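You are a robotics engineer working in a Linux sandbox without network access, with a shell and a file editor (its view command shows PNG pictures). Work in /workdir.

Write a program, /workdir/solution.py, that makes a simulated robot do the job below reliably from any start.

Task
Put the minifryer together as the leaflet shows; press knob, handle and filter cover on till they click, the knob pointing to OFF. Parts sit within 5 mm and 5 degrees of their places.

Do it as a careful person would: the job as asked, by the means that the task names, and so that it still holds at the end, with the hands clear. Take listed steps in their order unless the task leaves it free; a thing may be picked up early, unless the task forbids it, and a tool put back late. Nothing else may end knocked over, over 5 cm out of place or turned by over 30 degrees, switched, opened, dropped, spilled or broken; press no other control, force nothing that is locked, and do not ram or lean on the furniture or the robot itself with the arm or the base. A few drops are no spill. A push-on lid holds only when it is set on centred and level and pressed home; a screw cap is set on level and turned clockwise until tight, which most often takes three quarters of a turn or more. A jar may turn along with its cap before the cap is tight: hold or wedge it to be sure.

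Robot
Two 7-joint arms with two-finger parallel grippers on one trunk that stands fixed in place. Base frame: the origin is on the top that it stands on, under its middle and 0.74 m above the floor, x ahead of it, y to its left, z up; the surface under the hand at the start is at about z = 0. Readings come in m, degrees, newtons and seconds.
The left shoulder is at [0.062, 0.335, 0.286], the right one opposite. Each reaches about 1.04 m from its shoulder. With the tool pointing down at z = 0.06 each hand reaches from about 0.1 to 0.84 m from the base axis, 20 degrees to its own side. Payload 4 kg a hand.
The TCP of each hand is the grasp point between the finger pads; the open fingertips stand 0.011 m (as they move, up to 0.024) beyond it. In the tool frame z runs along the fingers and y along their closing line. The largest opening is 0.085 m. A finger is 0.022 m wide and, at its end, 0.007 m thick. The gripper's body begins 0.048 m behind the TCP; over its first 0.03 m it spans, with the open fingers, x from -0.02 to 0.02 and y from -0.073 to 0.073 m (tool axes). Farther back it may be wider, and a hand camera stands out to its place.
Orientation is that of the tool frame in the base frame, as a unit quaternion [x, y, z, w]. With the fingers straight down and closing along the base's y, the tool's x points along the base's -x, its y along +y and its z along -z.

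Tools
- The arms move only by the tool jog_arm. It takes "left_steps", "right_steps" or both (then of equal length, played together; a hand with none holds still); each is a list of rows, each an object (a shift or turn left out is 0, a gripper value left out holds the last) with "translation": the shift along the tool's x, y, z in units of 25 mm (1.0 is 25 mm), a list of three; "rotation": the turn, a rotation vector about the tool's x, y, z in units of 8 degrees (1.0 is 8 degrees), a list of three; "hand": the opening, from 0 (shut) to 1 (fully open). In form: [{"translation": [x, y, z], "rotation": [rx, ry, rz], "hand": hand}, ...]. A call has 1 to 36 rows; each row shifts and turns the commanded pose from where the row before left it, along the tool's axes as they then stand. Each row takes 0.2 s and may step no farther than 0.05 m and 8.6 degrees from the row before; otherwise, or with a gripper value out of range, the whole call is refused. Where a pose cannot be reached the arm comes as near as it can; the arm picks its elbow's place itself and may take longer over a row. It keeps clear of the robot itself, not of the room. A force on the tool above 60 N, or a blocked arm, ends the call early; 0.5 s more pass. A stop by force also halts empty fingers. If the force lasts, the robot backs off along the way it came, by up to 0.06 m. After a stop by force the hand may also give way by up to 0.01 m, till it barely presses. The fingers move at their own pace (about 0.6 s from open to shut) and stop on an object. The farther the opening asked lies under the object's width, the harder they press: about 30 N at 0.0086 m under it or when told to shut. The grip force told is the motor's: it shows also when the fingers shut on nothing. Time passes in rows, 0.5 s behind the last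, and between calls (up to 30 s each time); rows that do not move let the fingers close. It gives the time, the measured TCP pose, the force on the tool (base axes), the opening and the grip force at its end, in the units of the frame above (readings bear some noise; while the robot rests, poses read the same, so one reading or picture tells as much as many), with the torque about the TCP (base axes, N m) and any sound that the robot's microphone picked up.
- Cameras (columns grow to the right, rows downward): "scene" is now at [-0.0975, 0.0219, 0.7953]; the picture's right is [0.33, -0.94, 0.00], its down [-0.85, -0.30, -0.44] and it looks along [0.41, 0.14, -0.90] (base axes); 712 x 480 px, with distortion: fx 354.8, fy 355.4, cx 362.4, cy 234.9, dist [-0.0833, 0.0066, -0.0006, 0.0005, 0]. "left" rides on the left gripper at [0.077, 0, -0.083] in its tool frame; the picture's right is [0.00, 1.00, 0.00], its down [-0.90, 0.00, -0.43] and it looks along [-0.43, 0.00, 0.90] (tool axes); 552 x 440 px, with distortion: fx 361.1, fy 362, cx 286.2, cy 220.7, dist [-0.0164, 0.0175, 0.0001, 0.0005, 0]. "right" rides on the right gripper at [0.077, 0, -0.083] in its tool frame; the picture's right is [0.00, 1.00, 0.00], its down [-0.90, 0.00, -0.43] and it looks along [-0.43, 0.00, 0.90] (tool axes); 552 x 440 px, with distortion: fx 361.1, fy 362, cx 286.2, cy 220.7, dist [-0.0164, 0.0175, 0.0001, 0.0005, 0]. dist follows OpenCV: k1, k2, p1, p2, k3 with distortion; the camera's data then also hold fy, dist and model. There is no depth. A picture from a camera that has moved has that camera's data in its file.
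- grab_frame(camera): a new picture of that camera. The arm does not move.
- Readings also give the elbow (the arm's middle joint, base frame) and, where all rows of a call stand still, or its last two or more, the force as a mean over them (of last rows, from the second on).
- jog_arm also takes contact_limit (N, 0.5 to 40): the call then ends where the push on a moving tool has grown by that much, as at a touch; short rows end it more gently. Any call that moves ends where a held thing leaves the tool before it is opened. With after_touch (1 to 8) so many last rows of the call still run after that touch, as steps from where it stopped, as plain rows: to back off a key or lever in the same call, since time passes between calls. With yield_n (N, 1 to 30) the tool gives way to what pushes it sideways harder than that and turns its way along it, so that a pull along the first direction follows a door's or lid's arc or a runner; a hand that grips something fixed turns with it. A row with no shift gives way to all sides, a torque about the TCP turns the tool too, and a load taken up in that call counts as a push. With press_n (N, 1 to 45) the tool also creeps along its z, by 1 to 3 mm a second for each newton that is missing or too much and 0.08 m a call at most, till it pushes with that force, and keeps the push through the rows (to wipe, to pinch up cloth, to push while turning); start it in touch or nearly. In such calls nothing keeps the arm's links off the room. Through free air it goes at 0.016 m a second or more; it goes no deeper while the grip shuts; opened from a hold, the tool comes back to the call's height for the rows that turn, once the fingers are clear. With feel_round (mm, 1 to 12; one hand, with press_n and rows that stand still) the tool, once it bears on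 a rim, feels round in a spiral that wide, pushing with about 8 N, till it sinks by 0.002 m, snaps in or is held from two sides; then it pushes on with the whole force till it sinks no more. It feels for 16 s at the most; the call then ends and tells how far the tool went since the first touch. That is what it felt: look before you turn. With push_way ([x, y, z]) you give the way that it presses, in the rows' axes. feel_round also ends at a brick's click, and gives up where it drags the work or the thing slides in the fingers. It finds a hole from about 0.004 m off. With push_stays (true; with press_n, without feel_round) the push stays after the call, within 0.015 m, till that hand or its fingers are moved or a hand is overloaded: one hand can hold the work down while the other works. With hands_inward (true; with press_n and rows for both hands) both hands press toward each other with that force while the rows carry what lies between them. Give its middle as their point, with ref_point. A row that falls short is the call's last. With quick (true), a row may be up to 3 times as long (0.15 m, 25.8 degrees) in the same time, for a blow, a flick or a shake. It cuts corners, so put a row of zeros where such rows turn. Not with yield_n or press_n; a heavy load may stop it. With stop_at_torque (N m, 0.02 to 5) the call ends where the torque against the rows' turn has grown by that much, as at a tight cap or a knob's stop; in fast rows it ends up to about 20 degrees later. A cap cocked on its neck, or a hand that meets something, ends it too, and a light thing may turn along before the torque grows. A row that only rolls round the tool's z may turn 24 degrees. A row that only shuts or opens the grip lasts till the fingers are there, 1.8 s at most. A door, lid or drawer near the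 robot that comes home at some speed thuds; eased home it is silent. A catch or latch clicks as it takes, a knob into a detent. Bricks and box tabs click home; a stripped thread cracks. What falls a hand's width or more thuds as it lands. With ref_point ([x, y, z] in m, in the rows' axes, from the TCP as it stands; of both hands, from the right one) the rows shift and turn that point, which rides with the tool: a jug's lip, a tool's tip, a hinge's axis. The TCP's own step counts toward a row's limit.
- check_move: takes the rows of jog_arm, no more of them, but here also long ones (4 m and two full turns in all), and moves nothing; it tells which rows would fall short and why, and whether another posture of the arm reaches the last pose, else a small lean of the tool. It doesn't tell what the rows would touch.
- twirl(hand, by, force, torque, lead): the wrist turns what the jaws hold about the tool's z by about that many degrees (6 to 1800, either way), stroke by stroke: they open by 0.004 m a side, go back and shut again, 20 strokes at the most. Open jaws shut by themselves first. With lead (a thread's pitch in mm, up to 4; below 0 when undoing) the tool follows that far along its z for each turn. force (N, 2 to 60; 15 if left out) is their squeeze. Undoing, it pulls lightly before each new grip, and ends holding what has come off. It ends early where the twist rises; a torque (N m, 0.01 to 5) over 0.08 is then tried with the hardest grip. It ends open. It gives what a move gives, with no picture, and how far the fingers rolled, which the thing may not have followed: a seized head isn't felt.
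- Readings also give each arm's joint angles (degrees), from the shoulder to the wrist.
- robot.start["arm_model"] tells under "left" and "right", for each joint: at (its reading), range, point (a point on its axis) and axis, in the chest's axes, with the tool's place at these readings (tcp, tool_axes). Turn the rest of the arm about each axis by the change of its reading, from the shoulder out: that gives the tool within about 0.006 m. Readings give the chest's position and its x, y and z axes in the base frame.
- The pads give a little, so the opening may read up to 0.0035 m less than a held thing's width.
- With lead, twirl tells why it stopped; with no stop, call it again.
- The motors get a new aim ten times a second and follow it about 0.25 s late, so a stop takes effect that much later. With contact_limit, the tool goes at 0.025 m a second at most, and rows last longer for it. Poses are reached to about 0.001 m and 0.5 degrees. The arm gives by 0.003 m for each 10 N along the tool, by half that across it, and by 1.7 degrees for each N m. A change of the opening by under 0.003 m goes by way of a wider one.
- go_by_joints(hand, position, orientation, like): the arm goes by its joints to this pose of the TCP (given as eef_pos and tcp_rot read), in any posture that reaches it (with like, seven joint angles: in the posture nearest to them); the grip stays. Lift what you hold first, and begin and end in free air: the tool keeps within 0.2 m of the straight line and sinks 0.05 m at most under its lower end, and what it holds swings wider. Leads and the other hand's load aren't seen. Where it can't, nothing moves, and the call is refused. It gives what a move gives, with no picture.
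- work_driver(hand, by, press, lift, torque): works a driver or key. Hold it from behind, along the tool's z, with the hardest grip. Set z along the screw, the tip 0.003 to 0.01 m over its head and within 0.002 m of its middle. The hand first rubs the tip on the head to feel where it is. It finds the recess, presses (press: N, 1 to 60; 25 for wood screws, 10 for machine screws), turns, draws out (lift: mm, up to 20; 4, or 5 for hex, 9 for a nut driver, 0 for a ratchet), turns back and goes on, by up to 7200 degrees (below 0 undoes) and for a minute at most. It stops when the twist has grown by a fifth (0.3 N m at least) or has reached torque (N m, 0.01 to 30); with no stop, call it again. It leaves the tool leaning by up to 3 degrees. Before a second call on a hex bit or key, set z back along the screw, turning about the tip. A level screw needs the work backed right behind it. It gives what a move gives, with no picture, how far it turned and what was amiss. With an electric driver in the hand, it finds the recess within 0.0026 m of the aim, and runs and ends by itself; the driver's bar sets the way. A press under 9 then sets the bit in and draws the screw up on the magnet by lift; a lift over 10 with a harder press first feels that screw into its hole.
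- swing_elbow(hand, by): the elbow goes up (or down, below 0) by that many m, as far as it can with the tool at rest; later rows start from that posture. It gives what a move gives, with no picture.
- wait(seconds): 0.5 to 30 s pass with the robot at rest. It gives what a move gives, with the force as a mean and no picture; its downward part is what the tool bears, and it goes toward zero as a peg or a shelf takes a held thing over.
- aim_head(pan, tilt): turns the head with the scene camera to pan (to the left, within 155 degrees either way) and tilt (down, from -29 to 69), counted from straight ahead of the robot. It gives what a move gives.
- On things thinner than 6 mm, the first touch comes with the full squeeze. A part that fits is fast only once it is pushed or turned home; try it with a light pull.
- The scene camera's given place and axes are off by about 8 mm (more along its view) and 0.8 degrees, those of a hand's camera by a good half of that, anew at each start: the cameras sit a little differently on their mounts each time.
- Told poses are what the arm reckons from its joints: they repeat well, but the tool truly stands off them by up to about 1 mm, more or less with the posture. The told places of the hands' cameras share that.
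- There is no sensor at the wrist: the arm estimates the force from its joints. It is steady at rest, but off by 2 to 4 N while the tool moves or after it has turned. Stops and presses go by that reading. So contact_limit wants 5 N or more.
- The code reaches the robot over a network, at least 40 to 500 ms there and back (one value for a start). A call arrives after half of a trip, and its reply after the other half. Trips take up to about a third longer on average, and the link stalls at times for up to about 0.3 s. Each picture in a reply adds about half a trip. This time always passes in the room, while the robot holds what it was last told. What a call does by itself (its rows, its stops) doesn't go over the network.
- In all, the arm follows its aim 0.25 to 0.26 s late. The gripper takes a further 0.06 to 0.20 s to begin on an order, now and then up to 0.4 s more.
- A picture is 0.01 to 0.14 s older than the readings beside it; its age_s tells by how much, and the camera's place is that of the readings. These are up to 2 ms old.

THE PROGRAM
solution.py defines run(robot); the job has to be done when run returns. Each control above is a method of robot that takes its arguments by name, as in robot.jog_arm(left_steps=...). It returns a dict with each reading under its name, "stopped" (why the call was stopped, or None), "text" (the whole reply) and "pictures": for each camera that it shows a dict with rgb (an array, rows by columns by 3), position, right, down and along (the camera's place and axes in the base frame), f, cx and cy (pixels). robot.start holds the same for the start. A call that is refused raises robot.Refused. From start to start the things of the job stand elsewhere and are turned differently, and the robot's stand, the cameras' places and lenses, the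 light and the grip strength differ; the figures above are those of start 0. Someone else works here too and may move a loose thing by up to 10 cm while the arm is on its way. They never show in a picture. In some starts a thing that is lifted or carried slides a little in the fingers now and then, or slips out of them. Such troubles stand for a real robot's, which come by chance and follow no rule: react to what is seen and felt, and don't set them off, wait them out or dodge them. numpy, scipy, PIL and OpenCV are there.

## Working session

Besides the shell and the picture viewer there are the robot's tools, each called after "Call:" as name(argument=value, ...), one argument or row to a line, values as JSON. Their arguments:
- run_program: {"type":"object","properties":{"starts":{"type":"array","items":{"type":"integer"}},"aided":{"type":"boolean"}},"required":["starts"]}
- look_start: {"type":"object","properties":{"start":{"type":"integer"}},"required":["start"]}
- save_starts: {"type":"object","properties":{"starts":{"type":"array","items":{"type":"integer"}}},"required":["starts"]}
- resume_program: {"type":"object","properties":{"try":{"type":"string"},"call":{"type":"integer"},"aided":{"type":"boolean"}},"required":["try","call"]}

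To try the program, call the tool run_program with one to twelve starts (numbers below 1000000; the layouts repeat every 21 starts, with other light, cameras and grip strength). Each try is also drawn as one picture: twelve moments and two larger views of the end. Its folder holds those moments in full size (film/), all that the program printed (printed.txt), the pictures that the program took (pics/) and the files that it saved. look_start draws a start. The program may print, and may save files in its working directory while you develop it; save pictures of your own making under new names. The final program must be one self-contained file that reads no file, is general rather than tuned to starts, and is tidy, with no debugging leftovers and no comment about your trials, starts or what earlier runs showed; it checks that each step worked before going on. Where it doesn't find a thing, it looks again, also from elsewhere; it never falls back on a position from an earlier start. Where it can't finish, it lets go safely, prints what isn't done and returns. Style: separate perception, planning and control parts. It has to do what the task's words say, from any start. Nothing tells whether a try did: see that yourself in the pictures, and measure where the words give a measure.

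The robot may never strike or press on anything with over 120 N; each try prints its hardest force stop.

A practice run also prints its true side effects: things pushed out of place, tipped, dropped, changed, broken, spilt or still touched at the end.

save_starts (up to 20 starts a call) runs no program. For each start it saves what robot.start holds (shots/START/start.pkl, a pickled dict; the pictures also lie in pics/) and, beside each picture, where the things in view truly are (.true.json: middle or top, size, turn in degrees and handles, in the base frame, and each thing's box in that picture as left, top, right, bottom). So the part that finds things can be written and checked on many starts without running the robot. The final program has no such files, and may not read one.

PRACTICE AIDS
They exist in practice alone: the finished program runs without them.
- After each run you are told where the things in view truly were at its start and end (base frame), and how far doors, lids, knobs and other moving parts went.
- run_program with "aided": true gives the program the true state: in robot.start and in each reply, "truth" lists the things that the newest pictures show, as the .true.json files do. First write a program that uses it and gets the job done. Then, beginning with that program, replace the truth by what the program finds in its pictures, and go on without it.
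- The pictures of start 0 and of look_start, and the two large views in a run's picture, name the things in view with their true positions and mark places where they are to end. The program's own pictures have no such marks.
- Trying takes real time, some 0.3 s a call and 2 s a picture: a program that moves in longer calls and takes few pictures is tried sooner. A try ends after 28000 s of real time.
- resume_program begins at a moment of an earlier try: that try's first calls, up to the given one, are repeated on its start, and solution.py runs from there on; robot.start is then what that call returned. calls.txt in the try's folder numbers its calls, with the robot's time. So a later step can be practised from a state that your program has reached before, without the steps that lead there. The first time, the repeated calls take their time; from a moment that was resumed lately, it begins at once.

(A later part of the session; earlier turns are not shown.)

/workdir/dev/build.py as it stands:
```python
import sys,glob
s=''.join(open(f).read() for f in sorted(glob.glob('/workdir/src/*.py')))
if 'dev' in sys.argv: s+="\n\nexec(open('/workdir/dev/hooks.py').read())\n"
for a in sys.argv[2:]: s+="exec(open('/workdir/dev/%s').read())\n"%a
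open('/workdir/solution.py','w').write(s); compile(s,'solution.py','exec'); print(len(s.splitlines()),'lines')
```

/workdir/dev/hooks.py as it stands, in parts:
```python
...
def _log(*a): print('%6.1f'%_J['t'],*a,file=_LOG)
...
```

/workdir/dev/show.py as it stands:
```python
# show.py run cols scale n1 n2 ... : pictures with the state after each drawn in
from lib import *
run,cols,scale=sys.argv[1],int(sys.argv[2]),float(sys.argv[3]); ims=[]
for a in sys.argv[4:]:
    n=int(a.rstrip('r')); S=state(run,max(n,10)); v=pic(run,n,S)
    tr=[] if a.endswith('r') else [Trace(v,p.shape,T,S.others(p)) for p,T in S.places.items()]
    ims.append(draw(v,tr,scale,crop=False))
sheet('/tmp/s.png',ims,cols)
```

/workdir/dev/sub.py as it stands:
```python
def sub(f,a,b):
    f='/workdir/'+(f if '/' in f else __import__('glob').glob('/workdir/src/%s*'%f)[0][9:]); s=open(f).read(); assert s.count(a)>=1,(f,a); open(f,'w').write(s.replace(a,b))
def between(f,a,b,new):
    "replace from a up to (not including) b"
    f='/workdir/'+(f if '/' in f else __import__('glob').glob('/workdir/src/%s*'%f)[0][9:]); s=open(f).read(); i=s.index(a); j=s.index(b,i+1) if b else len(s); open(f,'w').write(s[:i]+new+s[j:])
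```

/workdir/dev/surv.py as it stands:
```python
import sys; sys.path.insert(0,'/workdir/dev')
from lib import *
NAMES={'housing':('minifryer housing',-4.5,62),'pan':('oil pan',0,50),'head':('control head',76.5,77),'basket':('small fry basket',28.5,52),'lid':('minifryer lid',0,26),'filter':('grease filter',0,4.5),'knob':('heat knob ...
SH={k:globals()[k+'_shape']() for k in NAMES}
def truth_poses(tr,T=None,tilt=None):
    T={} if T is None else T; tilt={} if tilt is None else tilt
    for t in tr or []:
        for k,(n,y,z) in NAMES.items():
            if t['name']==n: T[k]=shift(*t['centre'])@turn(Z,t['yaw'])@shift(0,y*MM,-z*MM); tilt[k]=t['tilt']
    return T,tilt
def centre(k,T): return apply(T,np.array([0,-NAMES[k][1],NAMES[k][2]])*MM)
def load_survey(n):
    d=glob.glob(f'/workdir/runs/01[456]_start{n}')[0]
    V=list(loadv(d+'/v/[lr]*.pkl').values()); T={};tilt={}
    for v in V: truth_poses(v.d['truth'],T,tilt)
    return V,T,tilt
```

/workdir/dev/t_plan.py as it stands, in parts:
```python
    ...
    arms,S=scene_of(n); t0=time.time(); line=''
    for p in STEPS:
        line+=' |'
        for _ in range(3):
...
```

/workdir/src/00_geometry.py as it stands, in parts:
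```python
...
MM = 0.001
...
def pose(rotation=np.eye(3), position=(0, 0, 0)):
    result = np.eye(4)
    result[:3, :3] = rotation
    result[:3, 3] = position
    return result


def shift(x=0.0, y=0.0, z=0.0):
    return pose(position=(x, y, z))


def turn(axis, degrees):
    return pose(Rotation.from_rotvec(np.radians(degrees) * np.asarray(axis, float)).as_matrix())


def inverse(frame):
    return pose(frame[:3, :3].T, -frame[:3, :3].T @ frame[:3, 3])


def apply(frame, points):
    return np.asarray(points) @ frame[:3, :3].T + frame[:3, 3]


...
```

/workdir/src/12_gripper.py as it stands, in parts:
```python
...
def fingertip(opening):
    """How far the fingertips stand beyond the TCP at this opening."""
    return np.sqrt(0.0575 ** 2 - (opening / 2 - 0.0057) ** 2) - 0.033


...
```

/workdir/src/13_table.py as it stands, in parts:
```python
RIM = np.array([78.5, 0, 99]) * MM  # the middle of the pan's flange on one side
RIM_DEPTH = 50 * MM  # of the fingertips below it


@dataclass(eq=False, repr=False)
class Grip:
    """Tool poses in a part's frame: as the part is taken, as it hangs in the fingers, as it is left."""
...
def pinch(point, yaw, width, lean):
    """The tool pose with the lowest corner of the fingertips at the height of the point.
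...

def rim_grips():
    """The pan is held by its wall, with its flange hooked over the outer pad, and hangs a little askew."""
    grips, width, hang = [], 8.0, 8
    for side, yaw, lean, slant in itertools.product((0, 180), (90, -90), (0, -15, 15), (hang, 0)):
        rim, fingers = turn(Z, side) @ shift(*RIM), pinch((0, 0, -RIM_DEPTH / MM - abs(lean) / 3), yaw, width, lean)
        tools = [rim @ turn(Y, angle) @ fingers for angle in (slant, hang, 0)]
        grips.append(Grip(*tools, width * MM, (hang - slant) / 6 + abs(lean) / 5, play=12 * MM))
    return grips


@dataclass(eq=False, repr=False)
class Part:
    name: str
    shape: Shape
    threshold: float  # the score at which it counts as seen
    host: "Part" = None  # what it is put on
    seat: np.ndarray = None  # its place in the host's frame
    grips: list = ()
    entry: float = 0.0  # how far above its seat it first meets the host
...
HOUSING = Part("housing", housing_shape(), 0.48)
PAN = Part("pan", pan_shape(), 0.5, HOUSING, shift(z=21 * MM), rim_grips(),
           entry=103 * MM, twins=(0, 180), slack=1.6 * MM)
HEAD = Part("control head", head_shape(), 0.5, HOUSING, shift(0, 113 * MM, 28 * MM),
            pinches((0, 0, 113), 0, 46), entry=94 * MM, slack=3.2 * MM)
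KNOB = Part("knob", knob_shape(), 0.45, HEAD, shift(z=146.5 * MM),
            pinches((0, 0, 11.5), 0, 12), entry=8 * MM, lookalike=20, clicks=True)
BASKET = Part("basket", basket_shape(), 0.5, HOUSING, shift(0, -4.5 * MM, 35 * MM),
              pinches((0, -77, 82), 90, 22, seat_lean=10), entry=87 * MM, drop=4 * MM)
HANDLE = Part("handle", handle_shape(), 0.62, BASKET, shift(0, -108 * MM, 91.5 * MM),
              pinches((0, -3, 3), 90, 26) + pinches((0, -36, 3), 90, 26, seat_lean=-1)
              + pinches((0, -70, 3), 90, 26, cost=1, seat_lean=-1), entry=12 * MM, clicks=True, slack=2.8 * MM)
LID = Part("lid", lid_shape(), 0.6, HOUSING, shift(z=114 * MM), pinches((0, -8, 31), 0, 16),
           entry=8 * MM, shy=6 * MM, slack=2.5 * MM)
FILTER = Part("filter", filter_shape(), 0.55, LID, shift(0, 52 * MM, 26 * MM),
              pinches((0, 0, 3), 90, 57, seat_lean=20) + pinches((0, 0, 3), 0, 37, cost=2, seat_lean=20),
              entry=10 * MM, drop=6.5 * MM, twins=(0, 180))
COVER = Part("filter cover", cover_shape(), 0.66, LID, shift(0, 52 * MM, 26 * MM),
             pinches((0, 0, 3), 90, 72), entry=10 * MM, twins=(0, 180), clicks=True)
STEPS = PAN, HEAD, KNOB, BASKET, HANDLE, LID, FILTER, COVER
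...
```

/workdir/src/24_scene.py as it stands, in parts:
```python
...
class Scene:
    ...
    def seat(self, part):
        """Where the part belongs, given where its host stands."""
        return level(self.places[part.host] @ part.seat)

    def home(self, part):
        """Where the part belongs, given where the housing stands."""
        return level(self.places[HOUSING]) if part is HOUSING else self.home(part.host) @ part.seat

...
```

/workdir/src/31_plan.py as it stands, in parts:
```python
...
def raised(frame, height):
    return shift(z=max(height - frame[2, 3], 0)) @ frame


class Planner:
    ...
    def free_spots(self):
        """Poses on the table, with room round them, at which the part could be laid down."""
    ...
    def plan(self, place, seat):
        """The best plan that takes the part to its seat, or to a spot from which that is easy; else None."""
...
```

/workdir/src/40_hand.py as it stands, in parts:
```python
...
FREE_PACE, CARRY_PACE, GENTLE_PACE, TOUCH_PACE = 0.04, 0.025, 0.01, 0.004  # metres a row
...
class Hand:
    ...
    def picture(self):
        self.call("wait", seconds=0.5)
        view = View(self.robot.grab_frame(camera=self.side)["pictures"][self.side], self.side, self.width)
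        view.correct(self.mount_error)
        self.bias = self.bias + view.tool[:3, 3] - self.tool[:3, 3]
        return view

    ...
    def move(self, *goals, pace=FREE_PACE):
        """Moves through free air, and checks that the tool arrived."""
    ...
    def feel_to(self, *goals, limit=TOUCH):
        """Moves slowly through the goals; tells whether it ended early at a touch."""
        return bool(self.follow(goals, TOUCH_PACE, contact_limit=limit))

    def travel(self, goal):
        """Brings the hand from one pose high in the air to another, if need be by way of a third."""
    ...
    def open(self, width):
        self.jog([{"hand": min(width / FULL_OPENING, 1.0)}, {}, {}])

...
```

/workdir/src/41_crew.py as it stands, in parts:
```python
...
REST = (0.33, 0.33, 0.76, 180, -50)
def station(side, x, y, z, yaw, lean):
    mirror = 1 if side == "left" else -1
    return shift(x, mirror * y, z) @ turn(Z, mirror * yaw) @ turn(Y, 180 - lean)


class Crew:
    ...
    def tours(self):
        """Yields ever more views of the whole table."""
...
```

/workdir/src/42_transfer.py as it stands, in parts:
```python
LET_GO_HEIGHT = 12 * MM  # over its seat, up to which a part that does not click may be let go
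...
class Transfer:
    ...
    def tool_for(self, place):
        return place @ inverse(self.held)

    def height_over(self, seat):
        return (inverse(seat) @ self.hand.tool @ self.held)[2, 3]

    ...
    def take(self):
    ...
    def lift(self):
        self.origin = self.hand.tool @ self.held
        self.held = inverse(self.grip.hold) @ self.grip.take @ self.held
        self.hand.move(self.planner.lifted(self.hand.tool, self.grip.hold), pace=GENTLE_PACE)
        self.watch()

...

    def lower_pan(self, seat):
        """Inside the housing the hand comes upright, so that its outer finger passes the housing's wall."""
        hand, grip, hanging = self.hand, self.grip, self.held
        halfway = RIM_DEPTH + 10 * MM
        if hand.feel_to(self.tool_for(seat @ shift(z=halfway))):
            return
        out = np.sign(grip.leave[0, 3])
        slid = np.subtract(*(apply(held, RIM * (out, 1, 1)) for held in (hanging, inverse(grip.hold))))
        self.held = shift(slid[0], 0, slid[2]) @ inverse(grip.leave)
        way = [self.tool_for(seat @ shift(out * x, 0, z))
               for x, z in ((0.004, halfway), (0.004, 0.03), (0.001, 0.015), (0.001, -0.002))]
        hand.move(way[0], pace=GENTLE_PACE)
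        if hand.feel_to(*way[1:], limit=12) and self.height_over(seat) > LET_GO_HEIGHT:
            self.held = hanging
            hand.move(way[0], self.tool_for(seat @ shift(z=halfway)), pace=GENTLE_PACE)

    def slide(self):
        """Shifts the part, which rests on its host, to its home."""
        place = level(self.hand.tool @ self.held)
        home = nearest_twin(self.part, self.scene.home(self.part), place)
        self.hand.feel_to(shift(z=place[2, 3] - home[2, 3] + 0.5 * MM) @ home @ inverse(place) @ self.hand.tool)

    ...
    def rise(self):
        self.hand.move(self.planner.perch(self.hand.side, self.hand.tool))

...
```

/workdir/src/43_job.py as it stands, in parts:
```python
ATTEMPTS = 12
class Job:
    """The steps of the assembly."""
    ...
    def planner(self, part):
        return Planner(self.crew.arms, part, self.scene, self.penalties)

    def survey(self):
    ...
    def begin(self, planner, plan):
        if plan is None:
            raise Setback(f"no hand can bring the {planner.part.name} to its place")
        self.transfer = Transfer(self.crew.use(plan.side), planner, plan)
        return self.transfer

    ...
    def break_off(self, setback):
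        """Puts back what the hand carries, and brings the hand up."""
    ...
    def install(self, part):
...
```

Call:
run_program(
  starts=[70,71,72,74,75,76,77,78,79,80,81,82],
  aided=true,
)

```text
start 70: the program ran to its end; ended at 1549 s after 812 calls; force stops 0; side effects: none; picture: runs/021_start70/film.png
truly, at the start (base frame, m): minifryer housing middle [0.392, 0.118, 0.062], turned -95.0 degrees; oil pan middle [0.239, 0.54, 0.058], turned 109.0 degrees; control head middle [0.489, -0.317, 0.085], turned 12.0 degrees; small fry basket middle [0.447, 0.386, 0.06], turned -176.0 degrees; minifryer lid middle [0.435, -0.101, 0.034], turned -90.0 degrees; grease filter middle [0.29, -0.041, 0.013], turned 164.0 degrees; heat knob middle [0.355, -0.331, 0.019], turned 97.0 degrees; basket handle middle [0.202, 0.34, 0.017], turned 168.0 degrees; filter cover middle [0.159, 0.043, 0.007], turned 163.0 degrees; minifryer leaflet middle [0.65, 0.145, 0.133], turned -90.0 degrees; blue prep board middle [0.365, -0.171, 0.004], turned -90.0 degrees
truly, at the end (base frame, m): minifryer housing middle [0.383, 0.127, 0.062], turned -99.0 degrees; oil pan middle [0.23, 0.555, 0.058], turned 108.0 degrees; control head middle [0.489, -0.317, 0.085], turned 12.0 degrees; small fry basket middle [0.447, 0.386, 0.06], turned -176.0 degrees; minifryer lid middle [0.435, -0.101, 0.034], turned -90.0 degrees; grease filter middle [0.29, -0.041, 0.013], turned 164.0 degrees; heat knob middle [0.355, -0.331, 0.019], turned 97.0 degrees; basket handle middle [0.202, 0.34, 0.017], turned 168.0 degrees; filter cover middle [0.159, 0.043, 0.007], turned 163.0 degrees
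Trying again: the pan would not go home
Trying again: the fryer is not where it was
Trying again: the pan would not go home
Trying again: the pan would not go home
Trying again: the pan would not go home
Trying again: the pan would not go home
Trying again: the pan would not go home
Trying again: the pan would not go home
Trying again: the pan would not go home
Trying again: the pan would not go home
Trying again: the pan would not go home
Trying again: the pan would not go home
Giving up: the pan could not be fitted
Not done: the pan is not in its place
Not done: the control head is not in its place
Not done: the knob is not in its place
Not done: the basket is not in its place
Not done: the handle is not in its place
Not done: the lid is not in its place
Not done: the filter is not in its place
Not done: the filter cover is not in its place

start 71: the program ran to its end; ended at 1538 s after 825 calls; force stops 0; side effects: none; picture: runs/021_start71/film.png
truly, at the start (base frame, m): minifryer housing middle [0.387, 0.25, 0.062], turned -86.0 degrees; oil pan middle [0.28, 0.578, 0.058], turned -92.0 degrees; control head middle [0.507, -0.207, 0.085], turned 89.0 degrees; small fry basket middle [0.443, 0.487, 0.06], turned 178.0 degrees; minifryer lid middle [0.435, -0.001, 0.034], turned -90.0 degrees; grease filter middle [0.297, 0.088, 0.013], turned -94.0 degrees; heat knob middle [0.389, -0.306, 0.011], turned 58.0 degrees; basket handle middle [0.257, 0.4, 0.017], turned -103.0 degrees; filter cover middle [0.289, -0.15, 0.015], turned -129.0 degrees; minifryer leaflet middle [0.645, 0.234, 0.133], turned -90.0 degrees; blue prep board middle [0.365, -0.071, 0.004], turned -90.0 degrees
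truly, at the end (base frame, m): minifryer housing middle [0.354, 0.218, 0.062], turned -106.0 degrees; oil pan middle [0.265, 0.696, 0.056], turned -91.0 degrees; control head middle [0.507, -0.207, 0.085], turned 89.0 degrees; small fry basket middle [0.443, 0.487, 0.06], turned 178.0 degrees; minifryer lid middle [0.435, -0.001, 0.034], turned -90.0 degrees; grease filter middle [0.297, 0.088, 0.013], turned -94.0 degrees; heat knob middle [0.389, -0.306, 0.011], turned 58.0 degrees; basket handle middle [0.257, 0.4, 0.017], turned -103.0 degrees; filter cover middle [0.289, -0.15, 0.015], turned -129.0 degrees
Trying again: the fryer is not where it was
Trying again: the pan would not go home
Trying again: the pan would not go home
Trying again: the pan is not where it was
Trying again: the pan would not go home
Trying again: the pan would not go home
Trying again: the pan would not go home
Trying again: the left arm was stopped: stopped in row 1 (left hand): the held thing left the tool; the commanded pose is now the measured one
Trying again: the pan would not go home
Trying again: the pan would not go home
Trying again: the pan would not go home
Trying again: the pan would not go home
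Giving up: the pan could not be fitted
Not done: the pan is not in its place
Not done: the control head is not in its place
Not done: the knob is not in its place
Not done: the basket is not in its place
Not done: the handle is not in its place
Not done: the lid is not in its place
Not done: the filter is not in its place
Not done: the filter cover is not in its place

start 72: the program ran to its end; ended at 1694 s after 882 calls; force stops 0; side effects: none; picture: runs/021_start72/film.png
truly, at the start (base frame, m): minifryer housing middle [0.385, 0.242, 0.062], turned -87.0 degrees; oil pan middle [0.224, 0.658, 0.058], turned -47.0 degrees; control head middle [0.429, -0.219, 0.085], turned 55.0 degrees; small fry basket middle [0.442, 0.498, 0.06], turned -177.0 degrees; minifryer lid middle [0.403, 0.008, 0.034], turned -88.0 degrees; grease filter middle [0.232, 0.087, 0.013], turned 48.0 degrees; heat knob middle [0.183, -0.173, 0.019], turned -93.0 degrees; basket handle middle [0.209, 0.35, 0.015], turned -2.0 degrees; filter cover middle [0.138, -0.088, 0.011], turned -79.0 degrees; blue prep board middle [0.336, -0.064, 0.004], turned -88.0 degrees; minifryer leaflet middle [0.643, 0.266, 0.133], turned -90.0 degrees
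truly, at the end (base frame, m): minifryer housing middle [0.367, 0.234, 0.062], turned -118.0 degrees; oil pan middle [0.224, 0.633, 0.058], turned -50.0 degrees; control head middle [0.429, -0.219, 0.085], turned 55.0 degrees; small fry basket middle [0.442, 0.498, 0.06], turned -177.0 degrees; minifryer lid middle [0.403, 0.008, 0.034], turned -88.0 degrees; grease filter middle [0.232, 0.087, 0.013], turned 48.0 degrees; heat knob middle [0.183, -0.173, 0.019], turned -93.0 degrees; basket handle middle [0.209, 0.349, 0.015], turned -2.0 degrees; filter cover middle [0.138, -0.088, 0.011], turned -79.0 degrees
Trying again: the pan would not go home
Trying again: the pan would not go home
Trying again: the pan would not go home
Trying again: the pan would not go home
Trying again: the pan would not go home
Trying again: the pan would not go home
Trying again: the pan would not go home
Trying again: the pan would not go home
Trying again: the fryer is not where it was
Trying again: the pan would not go home
Trying again: the pan would not go home
Trying again: the pan would not go home
Giving up: the pan could not be fitted
Not done: the pan is not in its place
Not done: the control head is not in its place
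Not done: the knob is not in its place
Not done: the basket is not in its place
Not done: the handle is not in its place
Not done: the lid is not in its place
Not done: the filter is not in its place
Not done: the filter cover is not in its place

start 74: the program ran to its end; ended at 1844 s after 856 calls; force stops 0; side effects: none; picture: runs/021_start74/film.png
truly, at the start (base frame, m): minifryer housing middle [0.393, -0.155, 0.062], turned -84.0 degrees; oil pan middle [0.192, 0.116, 0.058], turned 132.0 degrees; control head middle [0.461, -0.62, 0.085], turned 2.0 degrees; small fry basket middle [0.451, 0.1, 0.06], turned 180.0 degrees; minifryer lid middle [0.435, -0.401, 0.034], turned -90.0 degrees; grease filter middle [0.037, -0.496, 0.005], turned -26.0 degrees; heat knob middle [0.198, -0.253, 0.011], turned 132.0 degrees; basket handle middle [0.128, -0.131, 0.009], turned -81.0 degrees; filter cover middle [0.191, -0.372, 0.014], turned -175.0 degrees; minifryer leaflet middle [0.645, -0.166, 0.133], turned -90.0 degrees; blue prep board middle [0.365, -0.471, 0.004], turned -90.0 degrees; white prep board middle [0.356, 0.132, 0.004], turned -90.0 degrees
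truly, at the end (base frame, m): minifryer housing middle [0.374, -0.097, 0.062], turned -91.0 degrees; oil pan middle [0.145, 0.153, 0.056], turned 130.0 degrees; control head middle [0.461, -0.62, 0.085], turned 2.0 degrees; small fry basket middle [0.452, 0.107, 0.06], turned 179.0 degrees; minifryer lid middle [0.435, -0.401, 0.034], turned -90.0 degrees; grease filter middle [0.037, -0.496, 0.005], turned -26.0 degrees; heat knob middle [0.198, -0.253, 0.011], turned 132.0 degrees; basket handle middle [0.128, -0.131, 0.009], turned -81.0 degrees; filter cover middle [0.191, -0.372, 0.014], turned -175.0 degrees
Trying again: the fryer is not where it was
Trying again: the pan would not go home
Trying again: the pan would not go home
Trying again: the pan would not go home
Trying again: the pan would not go home
Trying again: the right arm fell short of its goal
Trying again: the left arm fell short of its goal
Trying again: the pan would not go home
Trying again: the pan would not go home
Trying again: the pan would not go home
Trying again: the right arm fell short of its goal
Trying again: the pan would not go home
Giving up: the pan could not be fitted
Not done: the pan is not in its place
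Not done: the control head is not in its place
Not done: the knob is not in its place
Not done: the basket is not in its place
Not done: the handle is not in its place
Not done: the lid is not in its place
Not done: the filter is not in its place
Not done: the filter cover is not in its place

start 75: the program ran to its end; ended at 1591 s after 866 calls; force stops 0; side effects: none; picture: runs/021_start75/film.png
truly, at the start (base frame, m): minifryer housing middle [0.377, 0.185, 0.062], turned -95.0 degrees; oil pan middle [0.208, 0.595, 0.058], turned 103.0 degrees; control head middle [0.5, -0.348, 0.082], turned -26.0 degrees; small fry basket middle [0.453, 0.473, 0.06], turned -179.0 degrees; minifryer lid middle [0.435, -0.051, 0.034], turned -90.0 degrees; grease filter middle [0.181, -0.059, 0.01], turned -30.0 degrees; heat knob middle [0.266, -0.325, 0.011], turned 107.0 degrees; basket handle middle [0.243, 0.414, 0.017], turned 54.0 degrees; filter cover middle [0.203, -0.172, 0.015], turned 89.0 degrees; minifryer leaflet middle [0.645, 0.184, 0.133], turned -90.0 degrees; blue prep board middle [0.365, -0.121, 0.004], turned -90.0 degrees
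truly, at the end (base frame, m): minifryer housing middle [0.369, 0.217, 0.062], turned -102.0 degrees; oil pan middle [0.254, 0.615, 0.058], turned 108.0 degrees; control head middle [0.5, -0.348, 0.082], turned -26.0 degrees; small fry basket middle [0.453, 0.473, 0.06], turned -179.0 degrees; minifryer lid middle [0.435, -0.051, 0.034], turned -90.0 degrees; grease filter middle [0.181, -0.059, 0.01], turned -30.0 degrees; heat knob middle [0.266, -0.325, 0.011], turned 107.0 degrees; basket handle middle [0.243, 0.414, 0.017], turned 54.0 degrees; filter cover middle [0.203, -0.172, 0.015], turned 89.0 degrees
Trying again: the pan would not go home
Trying again: the pan would not go home
Trying again: the pan would not go home
Trying again: the pan would not go home
Trying again: the pan would not go home
Trying again: the pan would not go home
Trying again: the pan would not go home
Trying again: the pan would not go home
Trying again: the pan would not go home
Trying again: the pan would not go home
Trying again: the pan would not go home
Trying again: the pan would not go home
Giving up: the pan could not be fitted
Not done: the pan is not in its place
Not done: the control head is not in its place
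Not done: the knob is not in its place
Not done: the basket is not in its place
Not done: the handle is not in its place
Not done: the lid is not in its place
Not done: the filter is not in its place
Not done: the filter cover is not in its place

start 76: the program ran to its end; ended at 1364 s after 721 calls; force stops 0; side effects: none; picture: runs/021_start76/film.png
truly, at the start (base frame, m): minifryer housing middle [0.352, 0.245, 0.062], turned -77.0 degrees; oil pan middle [0.178, 0.637, 0.057], turned -53.0 degrees; control head middle [0.562, -0.231, 0.083], turned 92.0 degrees; small fry basket middle [0.46, 0.493, 0.06], turned -180.0 degrees; minifryer lid middle [0.363, 0.022, 0.034], turned 4.0 degrees; grease filter middle [0.106, 0.211, 0.005], turned 104.0 degrees; heat knob middle [0.213, -0.173, 0.019], turned 52.0 degrees; basket handle middle [0.308, 0.403, 0.017], turned 106.0 degrees; filter cover middle [0.173, -0.046, 0.012], turned 19.0 degrees; minifryer leaflet middle [0.645, 0.234, 0.133], turned -90.0 degrees; blue prep board middle [0.365, -0.071, 0.004], turned -90.0 degrees
truly, at the end (base frame, m): minifryer housing middle [0.349, 0.246, 0.062], turned -89.0 degrees; oil pan middle [0.071, 0.724, 0.05], turned -59.0 degrees; control head middle [0.562, -0.231, 0.083], turned 92.0 degrees; small fry basket middle [0.46, 0.493, 0.06], turned -180.0 degrees; minifryer lid middle [0.363, 0.022, 0.034], turned 4.0 degrees; grease filter middle [0.106, 0.211, 0.005], turned 104.0 degrees; heat knob middle [0.213, -0.173, 0.019], turned 52.0 degrees; basket handle middle [0.308, 0.403, 0.017], turned 106.0 degrees; filter cover middle [0.173, -0.046, 0.012], turned 19.0 degrees
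Trying again: the pan would not go home
Trying again: the pan would not go home
Trying again: the pan would not go home
Trying again: the pan would not go home
Trying again: the pan would not go home
Trying again: the pan would not go home
Trying again: the pan would not go home
Trying again: the left arm was stopped: stopped in row 15 (left hand): the held thing left the tool; the commanded pose is now the measured one
Trying again: the fryer is not where it was
Trying again: the fryer is not where it was
Trying again: the fryer is not where it was
Trying again: the pan is not where it was
Giving up: the pan could not be fitted
Not done: the pan is not in its place
Not done: the control head is not in its place
Not done: the knob is not in its place
Not done: the basket is not in its place
Not done: the handle is not in its place
Not done: the lid is not in its place
Not done: the filter is not in its place
Not done: the filter cover is not in its place

start 77: the program ran to its end; ended at 1699 s after 842 calls; force stops 0; side effects: none; picture: runs/021_start77/film.png
truly, at the start (base frame, m): minifryer housing middle [0.358, 0.221, 0.062], turned -91.0 degrees; oil pan middle [0.256, 0.626, 0.058], turned -110.0 degrees; control head middle [0.495, -0.266, 0.083], turned 72.0 degrees; small fry basket middle [0.441, 0.496, 0.06], turned 177.0 degrees; minifryer lid middle [0.419, -0.01, 0.034], turned -89.0 degrees; grease filter middle [0.162, -0.202, 0.009], turned 104.0 degrees; heat knob middle [0.264, -0.054, 0.019], turned -179.0 degrees; basket handle middle [0.292, 0.405, 0.017], turned -126.0 degrees; filter cover middle [0.146, 0.173, 0.007], turned 26.0 degrees; blue prep board middle [0.351, -0.082, 0.004], turned -89.0 degrees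; minifryer leaflet middle [0.65, 0.263, 0.133], turned -91.0 degrees
truly, at the end (base frame, m): minifryer housing middle [0.356, 0.196, 0.062], turned -96.0 degrees; oil pan middle [0.202, 0.566, 0.058], turned -116.0 degrees; control head middle [0.495, -0.266, 0.083], turned 72.0 degrees; small fry basket middle [0.441, 0.496, 0.06], turned 177.0 degrees; minifryer lid middle [0.419, -0.01, 0.034], turned -89.0 degrees; grease filter middle [0.162, -0.202, 0.009], turned 104.0 degrees; heat knob middle [0.264, -0.054, 0.019], turned -179.0 degrees; basket handle middle [0.292, 0.405, 0.017], turned -126.0 degrees; filter cover middle [0.146, 0.173, 0.007], turned 26.0 degrees
Trying again: the pan would not go home
Trying again: the pan would not go home
Trying again: the pan would not go home
Trying again: the pan would not go home
Trying again: the pan would not go home
Trying again: the pan would not go home
Trying again: the pan would not go home
Trying again: the left arm was stopped: stopped in row 1 (left hand): the held thing left the tool; the commanded pose is now the measured one
Trying again: the pan would not go home
Trying again: the pan would not go home
Trying again: the pan would not go home
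Trying again: the pan would not go home
Giving up: the pan could not be fitted
Not done: the pan is not in its place
Not done: the control head is not in its place
Not done: the knob is not in its place
Not done: the basket is not in its place
Not done: the handle is not in its place
Not done: the lid is not in its place
Not done: the filter is not in its place
Not done: the filter cover is not in its place

start 78: the program ran to its end; ended at 1729 s after 902 calls; force stops 0; side effects: none; picture: runs/021_start78/film.png
truly, at the start (base frame, m): minifryer housing middle [0.319, 0.224, 0.062], turned 75.0 degrees; oil pan middle [0.274, 0.579, 0.058], turned -93.0 degrees; control head middle [0.348, -0.263, 0.085], turned 3.0 degrees; small fry basket middle [0.434, 0.483, 0.06], turned 177.0 degrees; minifryer lid middle [0.519, -0.097, 0.031], turned -90.0 degrees; grease filter middle [0.482, 0.053, 0.013], turned 130.0 degrees; heat knob middle [0.131, -0.254, 0.011], turned 26.0 degrees; basket handle middle [0.259, 0.415, 0.017], turned -110.0 degrees; filter cover middle [0.242, -0.095, 0.015], turned 145.0 degrees; minifryer leaflet middle [0.645, 0.234, 0.133], turned -90.0 degrees; blue prep board middle [0.365, -0.071, 0.004], turned -90.0 degrees
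truly, at the end (base frame, m): minifryer housing middle [0.319, 0.214, 0.062], turned 63.0 degrees; oil pan middle [0.252, 0.58, 0.058], turned -89.0 degrees; control head middle [0.348, -0.263, 0.085], turned 3.0 degrees; small fry basket middle [0.434, 0.483, 0.06], turned 177.0 degrees; minifryer lid middle [0.519, -0.097, 0.031], turned -90.0 degrees; grease filter middle [0.482, 0.053, 0.013], turned 130.0 degrees; heat knob middle [0.131, -0.254, 0.011], turned 26.0 degrees; basket handle middle [0.259, 0.415, 0.017], turned -110.0 degrees; filter cover middle [0.242, -0.095, 0.015], turned 145.0 degrees
Trying again: the pan would not go home
Trying again: the pan would not go home
Trying again: the pan would not go home
Trying again: the pan would not go home
Trying again: the pan would not go home
Trying again: the pan would not go home
Trying again: the pan would not go home
Trying again: the pan would not go home
Trying again: the pan would not go home
Trying again: the pan would not go home
Trying again: the fryer is not where it was
Trying again: the pan would not go home
Giving up: the pan could not be fitted
Not done: the pan is not in its place
Not done: the control head is not in its place
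Not done: the knob is not in its place
Not done: the basket is not in its place
Not done: the handle is not in its place
Not done: the lid is not in its place
Not done: the filter is not in its place
Not done: the filter cover is not in its place

start 79: the program ran to its end; ended at 1709 s after 869 calls; force stops 0; side effects: none; picture: runs/021_start79/film.png
truly, at the start (base frame, m): minifryer housing middle [0.383, 0.24, 0.062], turned -85.0 degrees; oil pan middle [0.189, 0.62, 0.058], turned -69.0 degrees; control head middle [0.534, -0.312, 0.082], turned -5.0 degrees; small fry basket middle [0.429, 0.508, 0.06], turned 178.0 degrees; minifryer lid middle [0.277, -0.01, 0.034], turned -177.0 degrees; grease filter middle [0.246, -0.139, 0.013], turned -2.0 degrees; heat knob middle [0.416, -0.18, 0.019], turned 44.0 degrees; basket handle middle [0.133, 0.187, 0.009], turned 145.0 degrees; filter cover middle [0.298, -0.329, 0.007], turned 158.0 degrees; blue prep board middle [0.365, -0.071, 0.004], turned -90.0 degrees; minifryer leaflet middle [0.648, 0.229, 0.133], turned -91.0 degrees
truly, at the end (base frame, m): minifryer housing middle [0.366, 0.251, 0.062], turned -94.0 degrees; oil pan middle [0.177, 0.637, 0.058], turned -72.0 degrees; control head middle [0.534, -0.312, 0.082], turned -5.0 degrees; small fry basket middle [0.429, 0.508, 0.06], turned 178.0 degrees; minifryer lid middle [0.277, -0.01, 0.034], turned -177.0 degrees; grease filter middle [0.246, -0.139, 0.013], turned -2.0 degrees; heat knob middle [0.416, -0.18, 0.019], turned 44.0 degrees; basket handle middle [0.133, 0.187, 0.009], turned 145.0 degrees; filter cover middle [0.298, -0.329, 0.007], turned 158.0 degrees
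Trying again: the pan would not go home
Trying again: the pan would not go home
Trying again: the pan would not go home
Trying again: the pan would not go home
Trying again: the pan would not go home
Trying again: the pan would not go home
Trying again: the pan would not go home
Trying again: the pan would not go home
Trying again: the pan would not go home
Trying again: the pan would not go home
Trying again: the pan would not go home
Trying again: the pan would not go home
Giving up: the pan could not be fitted
Not done: the pan is not in its place
Not done: the control head is not in its place
Not done: the knob is not in its place
Not done: the basket is not in its place
Not done: the handle is not in its place
Not done: the lid is not in its place
Not done: the filter is not in its place
Not done: the filter cover is not in its place

start 80: the program ran to its end; ended at 1982 s after 900 calls; force stops 0; side effects: none; picture: runs/021_start80/film.png
truly, at the start (base frame, m): minifryer housing middle [0.35, 0.234, 0.062], turned -90.0 degrees; oil pan middle [0.222, 0.558, 0.058], turned 167.0 degrees; control head middle [0.385, -0.258, 0.084], turned -75.0 degrees; small fry basket middle [0.407, 0.49, 0.06], turned 180.0 degrees; minifryer lid middle [0.376, -0.004, 0.034], turned -89.0 degrees; grease filter middle [0.147, 0.16, 0.005], turned -122.0 degrees; heat knob middle [0.138, 0.029, 0.019], turned 118.0 degrees; basket handle middle [0.253, 0.389, 0.017], turned 168.0 degrees; filter cover middle [0.218, 0.02, 0.015], turned -19.0 degrees; minifryer leaflet middle [0.597, 0.226, 0.133], turned -90.0 degrees; blue prep board middle [0.308, -0.075, 0.004], turned -89.0 degrees; white prep board middle [0.312, 0.522, 0.004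], turned -90.0 degrees
truly, at the end (base frame, m): minifryer housing middle [0.34, 0.19, 0.062], turned -98.0 degrees; oil pan middle [0.332, 0.185, 0.128], turned -98.0 degrees; control head middle [0.385, -0.258, 0.084], turned -75.0 degrees; small fry basket middle [0.407, 0.49, 0.06], turned 180.0 degrees; minifryer lid middle [0.376, -0.004, 0.034], turned -89.0 degrees; grease filter middle [0.147, 0.16, 0.005], turned -122.0 degrees; heat knob middle [0.138, 0.028, 0.019], turned 118.0 degrees; basket handle middle [0.253, 0.389, 0.017], turned 168.0 degrees; filter cover middle [0.218, 0.02, 0.015], turned -19.0 degrees
Trying again: the pan is not where it was
Trying again: the pan would not go home
Trying again: the pan would not go home
Trying again: the pan would not go home
Trying again: the pan would not go home
Trying again: the pan would not go home
Trying again: the pan would not go home
Trying again: the pan would not go home
Trying again: the pan would not go home
Trying again: the pan would not go home
Trying again: the pan would not go home
Trying again: the pan would not go home
Giving up: the pan could not be fitted
Not done: the pan is not in its place
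Not done: the control head is not in its place
Not done: the knob is not in its place
Not done: the basket is not in its place
Not done: the handle is not in its place
Not done: the lid is not in its place
Not done: the filter is not in its place
Not done: the filter cover is not in its place

start 81: the program ran to its end; ended at 2046 s after 954 calls; force stops 0; side effects: none; picture: runs/021_start81/film.png
truly, at the start (base frame, m): minifryer housing middle [0.4, 0.207, 0.062], turned -91.0 degrees; oil pan middle [0.194, 0.624, 0.058], turned -172.0 degrees; control head middle [0.548, -0.221, 0.085], turned 95.0 degrees; small fry basket middle [0.438, 0.499, 0.06], turned -176.0 degrees; minifryer lid middle [0.421, -0.015, 0.034], turned -88.0 degrees; grease filter middle [0.32, -0.223, 0.013], turned -133.0 degrees; heat knob middle [0.21, 0.161, 0.011], turned -83.0 degrees; basket handle middle [0.155, 0.234, 0.009], turned 120.0 degrees; filter cover middle [0.184, -0.213, 0.014], turned -112.0 degrees; blue prep board middle [0.354, -0.087, 0.004], turned -88.0 degrees; minifryer leaflet middle [0.645, 0.234, 0.133], turned -90.0 degrees; white prep board middle [0.341, 0.523, 0.004], turned -86.0 degrees
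truly, at the end (base frame, m): minifryer housing middle [0.369, 0.273, 0.062], turned -99.0 degrees; oil pan middle [0.203, 0.628, 0.058], turned -170.0 degrees; control head middle [0.548, -0.221, 0.085], turned 95.0 degrees; small fry basket middle [0.439, 0.502, 0.06], turned -176.0 degrees; minifryer lid middle [0.421, -0.015, 0.034], turned -88.0 degrees; grease filter middle [0.32, -0.223, 0.013], turned -133.0 degrees; heat knob middle [0.21, 0.161, 0.011], turned -83.0 degrees; basket handle middle [0.155, 0.234, 0.009], turned 120.0 degrees; filter cover middle [0.184, -0.213, 0.014], turned -112.0 degrees
Trying again: the pan would not go home
Trying again: the pan would not go home
Trying again: the pan would not go home
Trying again: the pan would not go home
Trying again: the pan would not go home
Trying again: the pan would not go home
Trying again: the pan would not go home
Trying again: the pan would not go home
Trying again: the pan would not go home
Trying again: the pan would not go home
Trying again: the pan would not go home
Trying again: the pan would not go home
Giving up: the pan could not be fitted
Not done: the pan is not in its place
Not done: the control head is not in its place
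Not done: the knob is not in its place
Not done: the basket is not in its place
Not done: the handle is not in its place
Not done: the lid is not in its place
Not done: the filter is not in its place
Not done: the filter cover is not in its place

start 82: the program ran to its end; ended at 1755 s after 944 calls; force stops 0; side effects: none; picture: runs/021_start82/film.png
truly, at the start (base frame, m): minifryer housing middle [0.381, 0.236, 0.062], turned -88.0 degrees; oil pan middle [0.226, 0.493, 0.058], turned -34.0 degrees; control head middle [0.389, -0.324, 0.077], turned 50.0 degrees; small fry basket middle [0.421, 0.488, 0.06], turned 168.0 degrees; minifryer lid middle [0.336, -0.066, 0.034], turned -85.0 degrees; grease filter middle [0.166, 0.095, 0.009], turned -158.0 degrees; heat knob middle [0.281, 0.066, 0.019], turned -101.0 degrees; basket handle middle [0.164, 0.263, 0.009], turned -172.0 degrees; filter cover middle [0.167, -0.033, 0.011], turned -1.0 degrees; minifryer leaflet middle [0.645, 0.234, 0.133], turned -90.0 degrees; blue prep board middle [0.365, -0.071, 0.004], turned -90.0 degrees
truly, at the end (base frame, m): minifryer housing middle [0.375, 0.229, 0.062], turned -116.0 degrees; oil pan middle [0.234, 0.494, 0.058], turned -35.0 degrees; control head middle [0.389, -0.324, 0.077], turned 50.0 degrees; small fry basket middle [0.421, 0.488, 0.06], turned 168.0 degrees; minifryer lid middle [0.336, -0.066, 0.034], turned -85.0 degrees; grease filter middle [0.166, 0.095, 0.009], turned -158.0 degrees; heat knob middle [0.281, 0.066, 0.019], turned -101.0 degrees; basket handle middle [0.164, 0.263, 0.009], turned -172.0 degrees; filter cover middle [0.167, -0.033, 0.011], turned -1.0 degrees
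Trying again: the pan would not go home
Trying again: the pan would not go home
Trying again: the pan would not go home
Trying again: the pan would not go home
Trying again: the pan would not go home
Trying again: the pan would not go home
Trying again: the pan would not go home
Trying again: the pan would not go home
Trying again: the pan would not go home
Trying again: the pan would not go home
Trying again: the pan would not go home
Trying again: the pan would not go home
Giving up: the pan could not be fitted
Not done: the pan is not in its place
Not done: the control head is not in its place
Not done: the knob is not in its place
Not done: the basket is not in its place
Not done: the handle is not in its place
Not done: the lid is not in its place
Not done: the filter is not in its place
Not done: the filter cover is not in its place
```

```bash
cd /workdir; sed -n 16,30p runs/021_start75/log.txt | cut -c1-150; for s in 70 72 77 79 82; do grep -m2 -B1 "limit': 12" runs/021_start$s/log.txt | cut -c1-120 | head -2; done; cd dev; python show.py 021_start75 3 .9 14r 17r 18r
```

```text
 139.9     #45 l jog_arm {'hand': 0} z 81.6 w 8.1 F [-1.2, 0.7, -0.5] G 29.5  
 145.3   v14 held pan 0.53/0.2 0.61/0.2 (-0.3 -4.8 1.8 | -2.3 0.4 -0.3) w 8.1 err(-2.7 0.8 -0.4 yaw 0.1 tilt 2.2/0)
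 152.9   v15 held pan 0.59/0.2 0.58/0.2 (0.0 -0.1 -0.1 | 0.1 -0.0 -0.1) w 8.1 err(-1.2 0.2 0.3 yaw -0.2 tilt 0.0/2)
 152.9   v15 track_fryer housing True 0.35/0.0 (0.0 0.0 0.0 | 0.0 0.0 0.0) err(1.2 0.1 0.6 yaw -0.1 tilt 0.5/0)
 155.9   v16 held pan 0.61/0.2 0.60/0.2 (0.1 0.1 0.1 | 0.0 -0.0 -0.0) w 8.1 err(-1.5 -0.2 0.6 yaw -0.7 tilt 0.0/2)
 155.9   v16 track_fryer housing True 0.36/0.0 (0.0 0.0 0.0 | 0.0 0.0 0.0) err(1.2 0.1 0.6 yaw -0.1 tilt 0.5/0)
 158.7   v17 held pan 0.61/0.2 0.60/0.2 (0.2 -0.1 0.1 | -0.1 -0.1 0.1) w 8.1 err(-2.1 -0.1 0.4 yaw -0.2 tilt 0.0/2)
 158.7   v17 track_fryer housing True 0.38/0.0 (0.0 0.0 0.0 | 0.0 0.0 0.0) err(1.2 0.1 0.6 yaw -0.1 tilt 0.5/0)
 163.0     #59 l jog_arm {'contact_limit': 8} z 154.9 w 8.1 F [0.4, -0.7, -1.4] G 29.2  
 167.1     #62 l jog_arm {'contact_limit': 12} z 140.7 w 8.4 F [-0.5, -2.6, -0.9] G 28.7  STOP stopped in row 6 (left hand): the force on the tool cha
 172.2   v18 held pan 0.61/0.2 0.60/0.2 (0.1 0.3 -0.4 | 0.1 0.1 -0.1) w 8.1 err(-2.4 -0.9 4.8 yaw -0.2 tilt 0.0/3)
 172.2   v18 track_fryer housing True 0.27/0.0 (0.0 0.0 0.0 | 0.0 0.0 0.0) err(1.2 -3.9 0.6 yaw -0.1 tilt 0.5/0)
 174.5   v19 held pan 0.61/0.2 0.64/0.2 (0.0 -0.1 -0.2 | -0.0 0.0 0.0) w 8.1 err(-2.1 -1.0 4.2 yaw -0.2 tilt 0.0/3)
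 174.5   v19 track_fryer housing True 0.25/0.0 (0.0 0.0 0.0 | 0.0 0.0 0.0) err(1.2 -3.9 0.6 yaw -0.1 tilt 0.5/0)
 177.1   v20 held pan 0.63/0.2 0.62/0.2 (-0.1 0.1 -0.3 | 0.1 0.1 -0.1) w 8.1 err(-2.1 -1.5 3.8 yaw -0.2 tilt 0.0/3)
 167.0     #59 l jog_arm {'contact_limit': 8} z 153.0 w 7.6 F [-0.2, 0.8, -1.0] G 29.9  
 171.2     #62 l jog_arm {'contact_limit': 12} z 140.9 w 8.4 F [0.4, 2.1, -2.7] G 29.8  STOP stopped in row 6 (left hand
 191.6     #63 l jog_arm {'contact_limit': 8} z 152.3 w 8.1 F [2.0, 2.1, -0.9] G 29.0  
 194.7     #65 l jog_arm {'contact_limit': 12} z 140.7 w 8.4 F [0.0, -2.2, -0.6] G 28.6  STOP stopped in row 5 (left han
 215.3     #83 l jog_arm {'contact_limit': 8} z 156.4 w 8.4 F [-0.3, 0.1, -1.0] G 32.5  
 220.4     #86 l jog_arm {'contact_limit': 12} z 141.2 w 8.1 F [-0.4, -0.9, -3.1] G 32.7  STOP stopped in row 7 (left ha
 176.5     #73 l jog_arm {'contact_limit': 8} z 155.3 w 7.6 F [0.9, 0.4, -2.7] G 23.7  
 179.8     #75 l jog_arm {'contact_limit': 12} z 141.4 w 8.4 F [0.9, -4.4, -1.3] G 22.8  STOP stopped in row 6 (left han
 169.3     #59 l jog_arm {'contact_limit': 8} z 155.1 w 8.0 F [0.2, 1.8, -2.2] G 41.0  
 173.8     #62 l jog_arm {'contact_limit': 12} z 141.4 w 8.4 F [-1.5, -3.2, -1.6] G 41.3  STOP stopped in row 6 (left ha
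```

View /tmp/s.png

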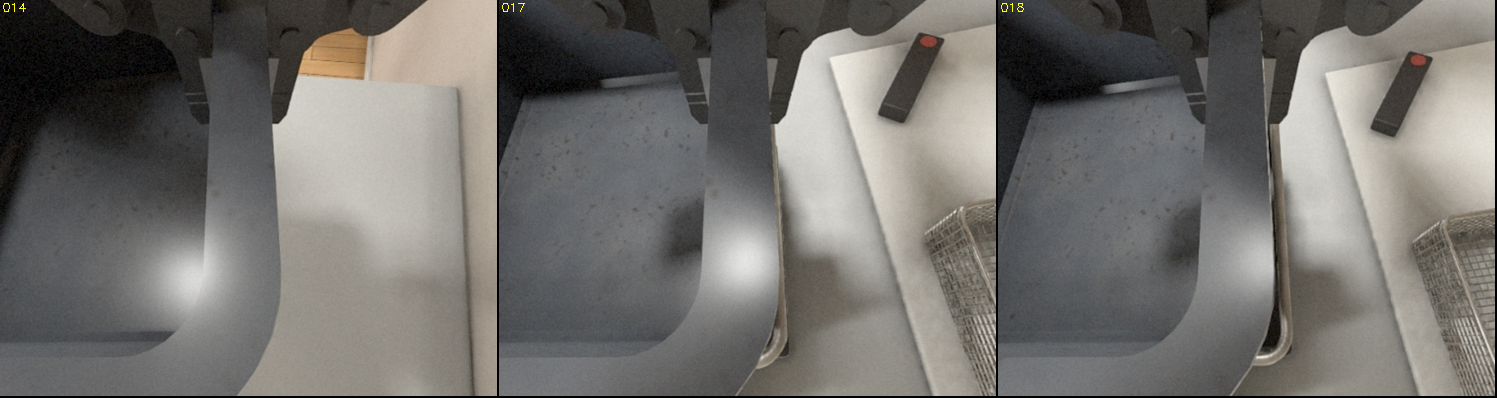

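```bash
cd /workdir/dev && python - <<'E' 2>&1 | tail -20
from sub import *
between('13','def rim_grips','@dataclass(eq=False, repr=False)\nclass Part','''def rim_grips():
    """The pan is held by its flange, and hangs from it till its wall rests on the outer fingertip.

    A deep grip hooks the flange over the outer pad. It needs less slant, but does not fit into the housing.
    """
    grips = []
    for side, yaw, lean in itertools.product((0, 180), (90, -90), (0, -15, 15)):
        rim, fingers = turn(Z, side) @ shift(*RIM), pinch((0, 0, -30), yaw, 10.7, lean)
        tools = [rim @ turn(Y, slant) @ fingers for slant in (17, 18.5, 0)]
        grips.append(Grip(*tools, 10.7 * MM, abs(lean) / 5, play=12 * MM))
    for side, yaw, slant in itertools.product((0, 90, 180, 270), (90, -90), (8, 0)):
        rim, fingers = turn(Z, side) @ shift(*RIM) @ shift(5 * MM * bool(side % 180)), pinch((0, 0, -50), yaw, 8, 0)
        tools = [rim @ turn(Y, angle) @ fingers for angle in (slant, 8, 8)]
        grips.append(Grip(*tools, 8 * MM, (8 - slant) / 8, play=12 * MM, seats=False))
    return grips


''')
sub('13',"RIM_DEPTH = 50 * MM  # of the fingertips below it\n","")
between('42','    def lower_pan','    def slide','''    def lower_pan(self, seat):
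        """Inside the housing the hand comes upright, so that its outer finger passes the housing's wall."""
        hand, grip, hanging = self.hand, self.grip, self.held
        halfway = self.tool_for(seat @ shift(z=0.037))
        if hand.feel_to(halfway):
            return
        out = np.sign(grip.leave[0, 3])
        slid = np.subtract(*(apply(held, RIM * (out, 1, 1)) for held in (hanging, inverse(grip.hold))))
        self.held = shift(slid[0], 0, slid[2]) @ inverse(grip.leave)
        way = [self.tool_for(seat @ shift(out * x * MM, 0, z * MM)) for x, z in ((3, 37), (3, 15), (-0.5, 5), (-0.5, -2))]
        hand.move(way[0], pace=GENTLE_PACE)
        if hand.feel_to(*way[1:], limit=12) and self.height_over(seat) > LET_GO_HEIGHT:
            self.held = hanging
            hand.move(way[0], halfway, pace=GENTLE_PACE)

''')
sub('dev/t_plan.py','for p in STEPS:\n        line','for p in STEPS[:int(os.environ.get("N",8))]:\n        line')
E
(N=1 python t_plan.py $(seq 42 52) > /tmp/a.txt 2>&1 &) ; N=1 python t_plan.py $(seq 53 62) 2>&1 | tail -10; sleep 15; tail -11 /tmp/a.txt
```

```text
11  1  | r 17  0.2
12  1  | l 23  5.4
13  1  | l 17  2.0
14  1  | l 23  5.0
15  1  | l 23  4.4
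16  1  | l 17  3.5
17  1  | l 17  0.9
18  1  | l 17  0.7
19  1  | l 17  1.0
20  1  | l 23  3.9
 0  2  | l 17  0.8
 1  2  | r 17  1.9
 2  2  | l 23  5.1
 3  1  | l 17  1.0
 4  2  | l 23  4.0
 5  2  | l 23  5.7
 6  1  | l 17  2.3
 7  1  | l 17  2.9
 8  1  | l 17  3.7
 9  1  | l 17  1.7
10  1  | l 17  1.3
```

```bash
cd /workdir/dev && cat > x_meet.py <<'E'
def _run(self):
    self.survey(); S=self.scene; C=self.crew
    global ATTEMPTS; ATTEMPTS=4
    with suppress(DeadEnd): self.install(PAN)
    rng=np.random.default_rng(int(S.places[HOUSING][0,3]*1e6))
    for part in (KNOB,HANDLE,COVER,FILTER,BASKET,HEAD,LID):
      try:
        pl=self.planner(part); t=self.begin(pl,pl.plan(S.places[part],S.seat(part) if part.host is HOUSING else S.home(part))); a=t.hand
        t.take(); t.lift(); up=a.tool; t.rise(); perch=a.tool
        b=C.hands['left' if a.side=='right' else 'right']; sg=1 if a.side=='left' else -1
        A=pose(np.array([Z,np.cross(-sg*Y,Z),-sg*Y]).T,(.40,sg*.02,.42))
        a.travel(A); a.picture(); _log('X own',part.name,_J['n'])
        B=A@shift(z=.05)@turn(X,180); d=.12 if part in(KNOB,HANDLE,COVER,FILTER) else .25
        b.reply=a.reply; b.travel(B@shift(z=-d)@turn(Z,-90*sg)); b.picture(); _log('X other',part.name,_J['n'])
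        if d<.2:
            try: b.move(B@shift(z=-.03)@turn(Z,-90*sg),pace=GENTLE_PACE); b.picture(); b.feel_to(B@shift(z=.012)@turn(Z,-90*sg))
            except Setback as e: pass
            _log('X near',(inverse(a.tool)@b.tool)[:3,3].round(4),b.reply['text'][:0])
            b.move(B@shift(z=-d)@turn(Z,-90*sg))
        b.travel(station(b.side,*REST)); a.reply=b.reply
        if d<.2:
            o=t.origin[:3,3]; spots=pl.free_spots(); o=spots[0][:3,3]
            a.move(pose(A[:3,:3],(max(o[0],.33),o[1],.30))@turn(Z,rng.uniform(-30,30)),pace=CARRY_PACE)
        else:
            a.travel(perch); a.move(up@turn(X,rng.choice([-25,25]) if part is HEAD else 0))
        a.open(.085); S.places.pop(part); a.move(raised(a.tool,.4)); self.transfer=None
      except Setback as e: self.break_off(e)
    _log('X tour',_J['n']+1); next(C.tours())
    _log('X',[(p.name,_J['truth'][p][2]) for p in STEPS])
Job.run=_run
E
cd ..; python dev/build.py dev x_meet.py
```

```text
1836 lines
```

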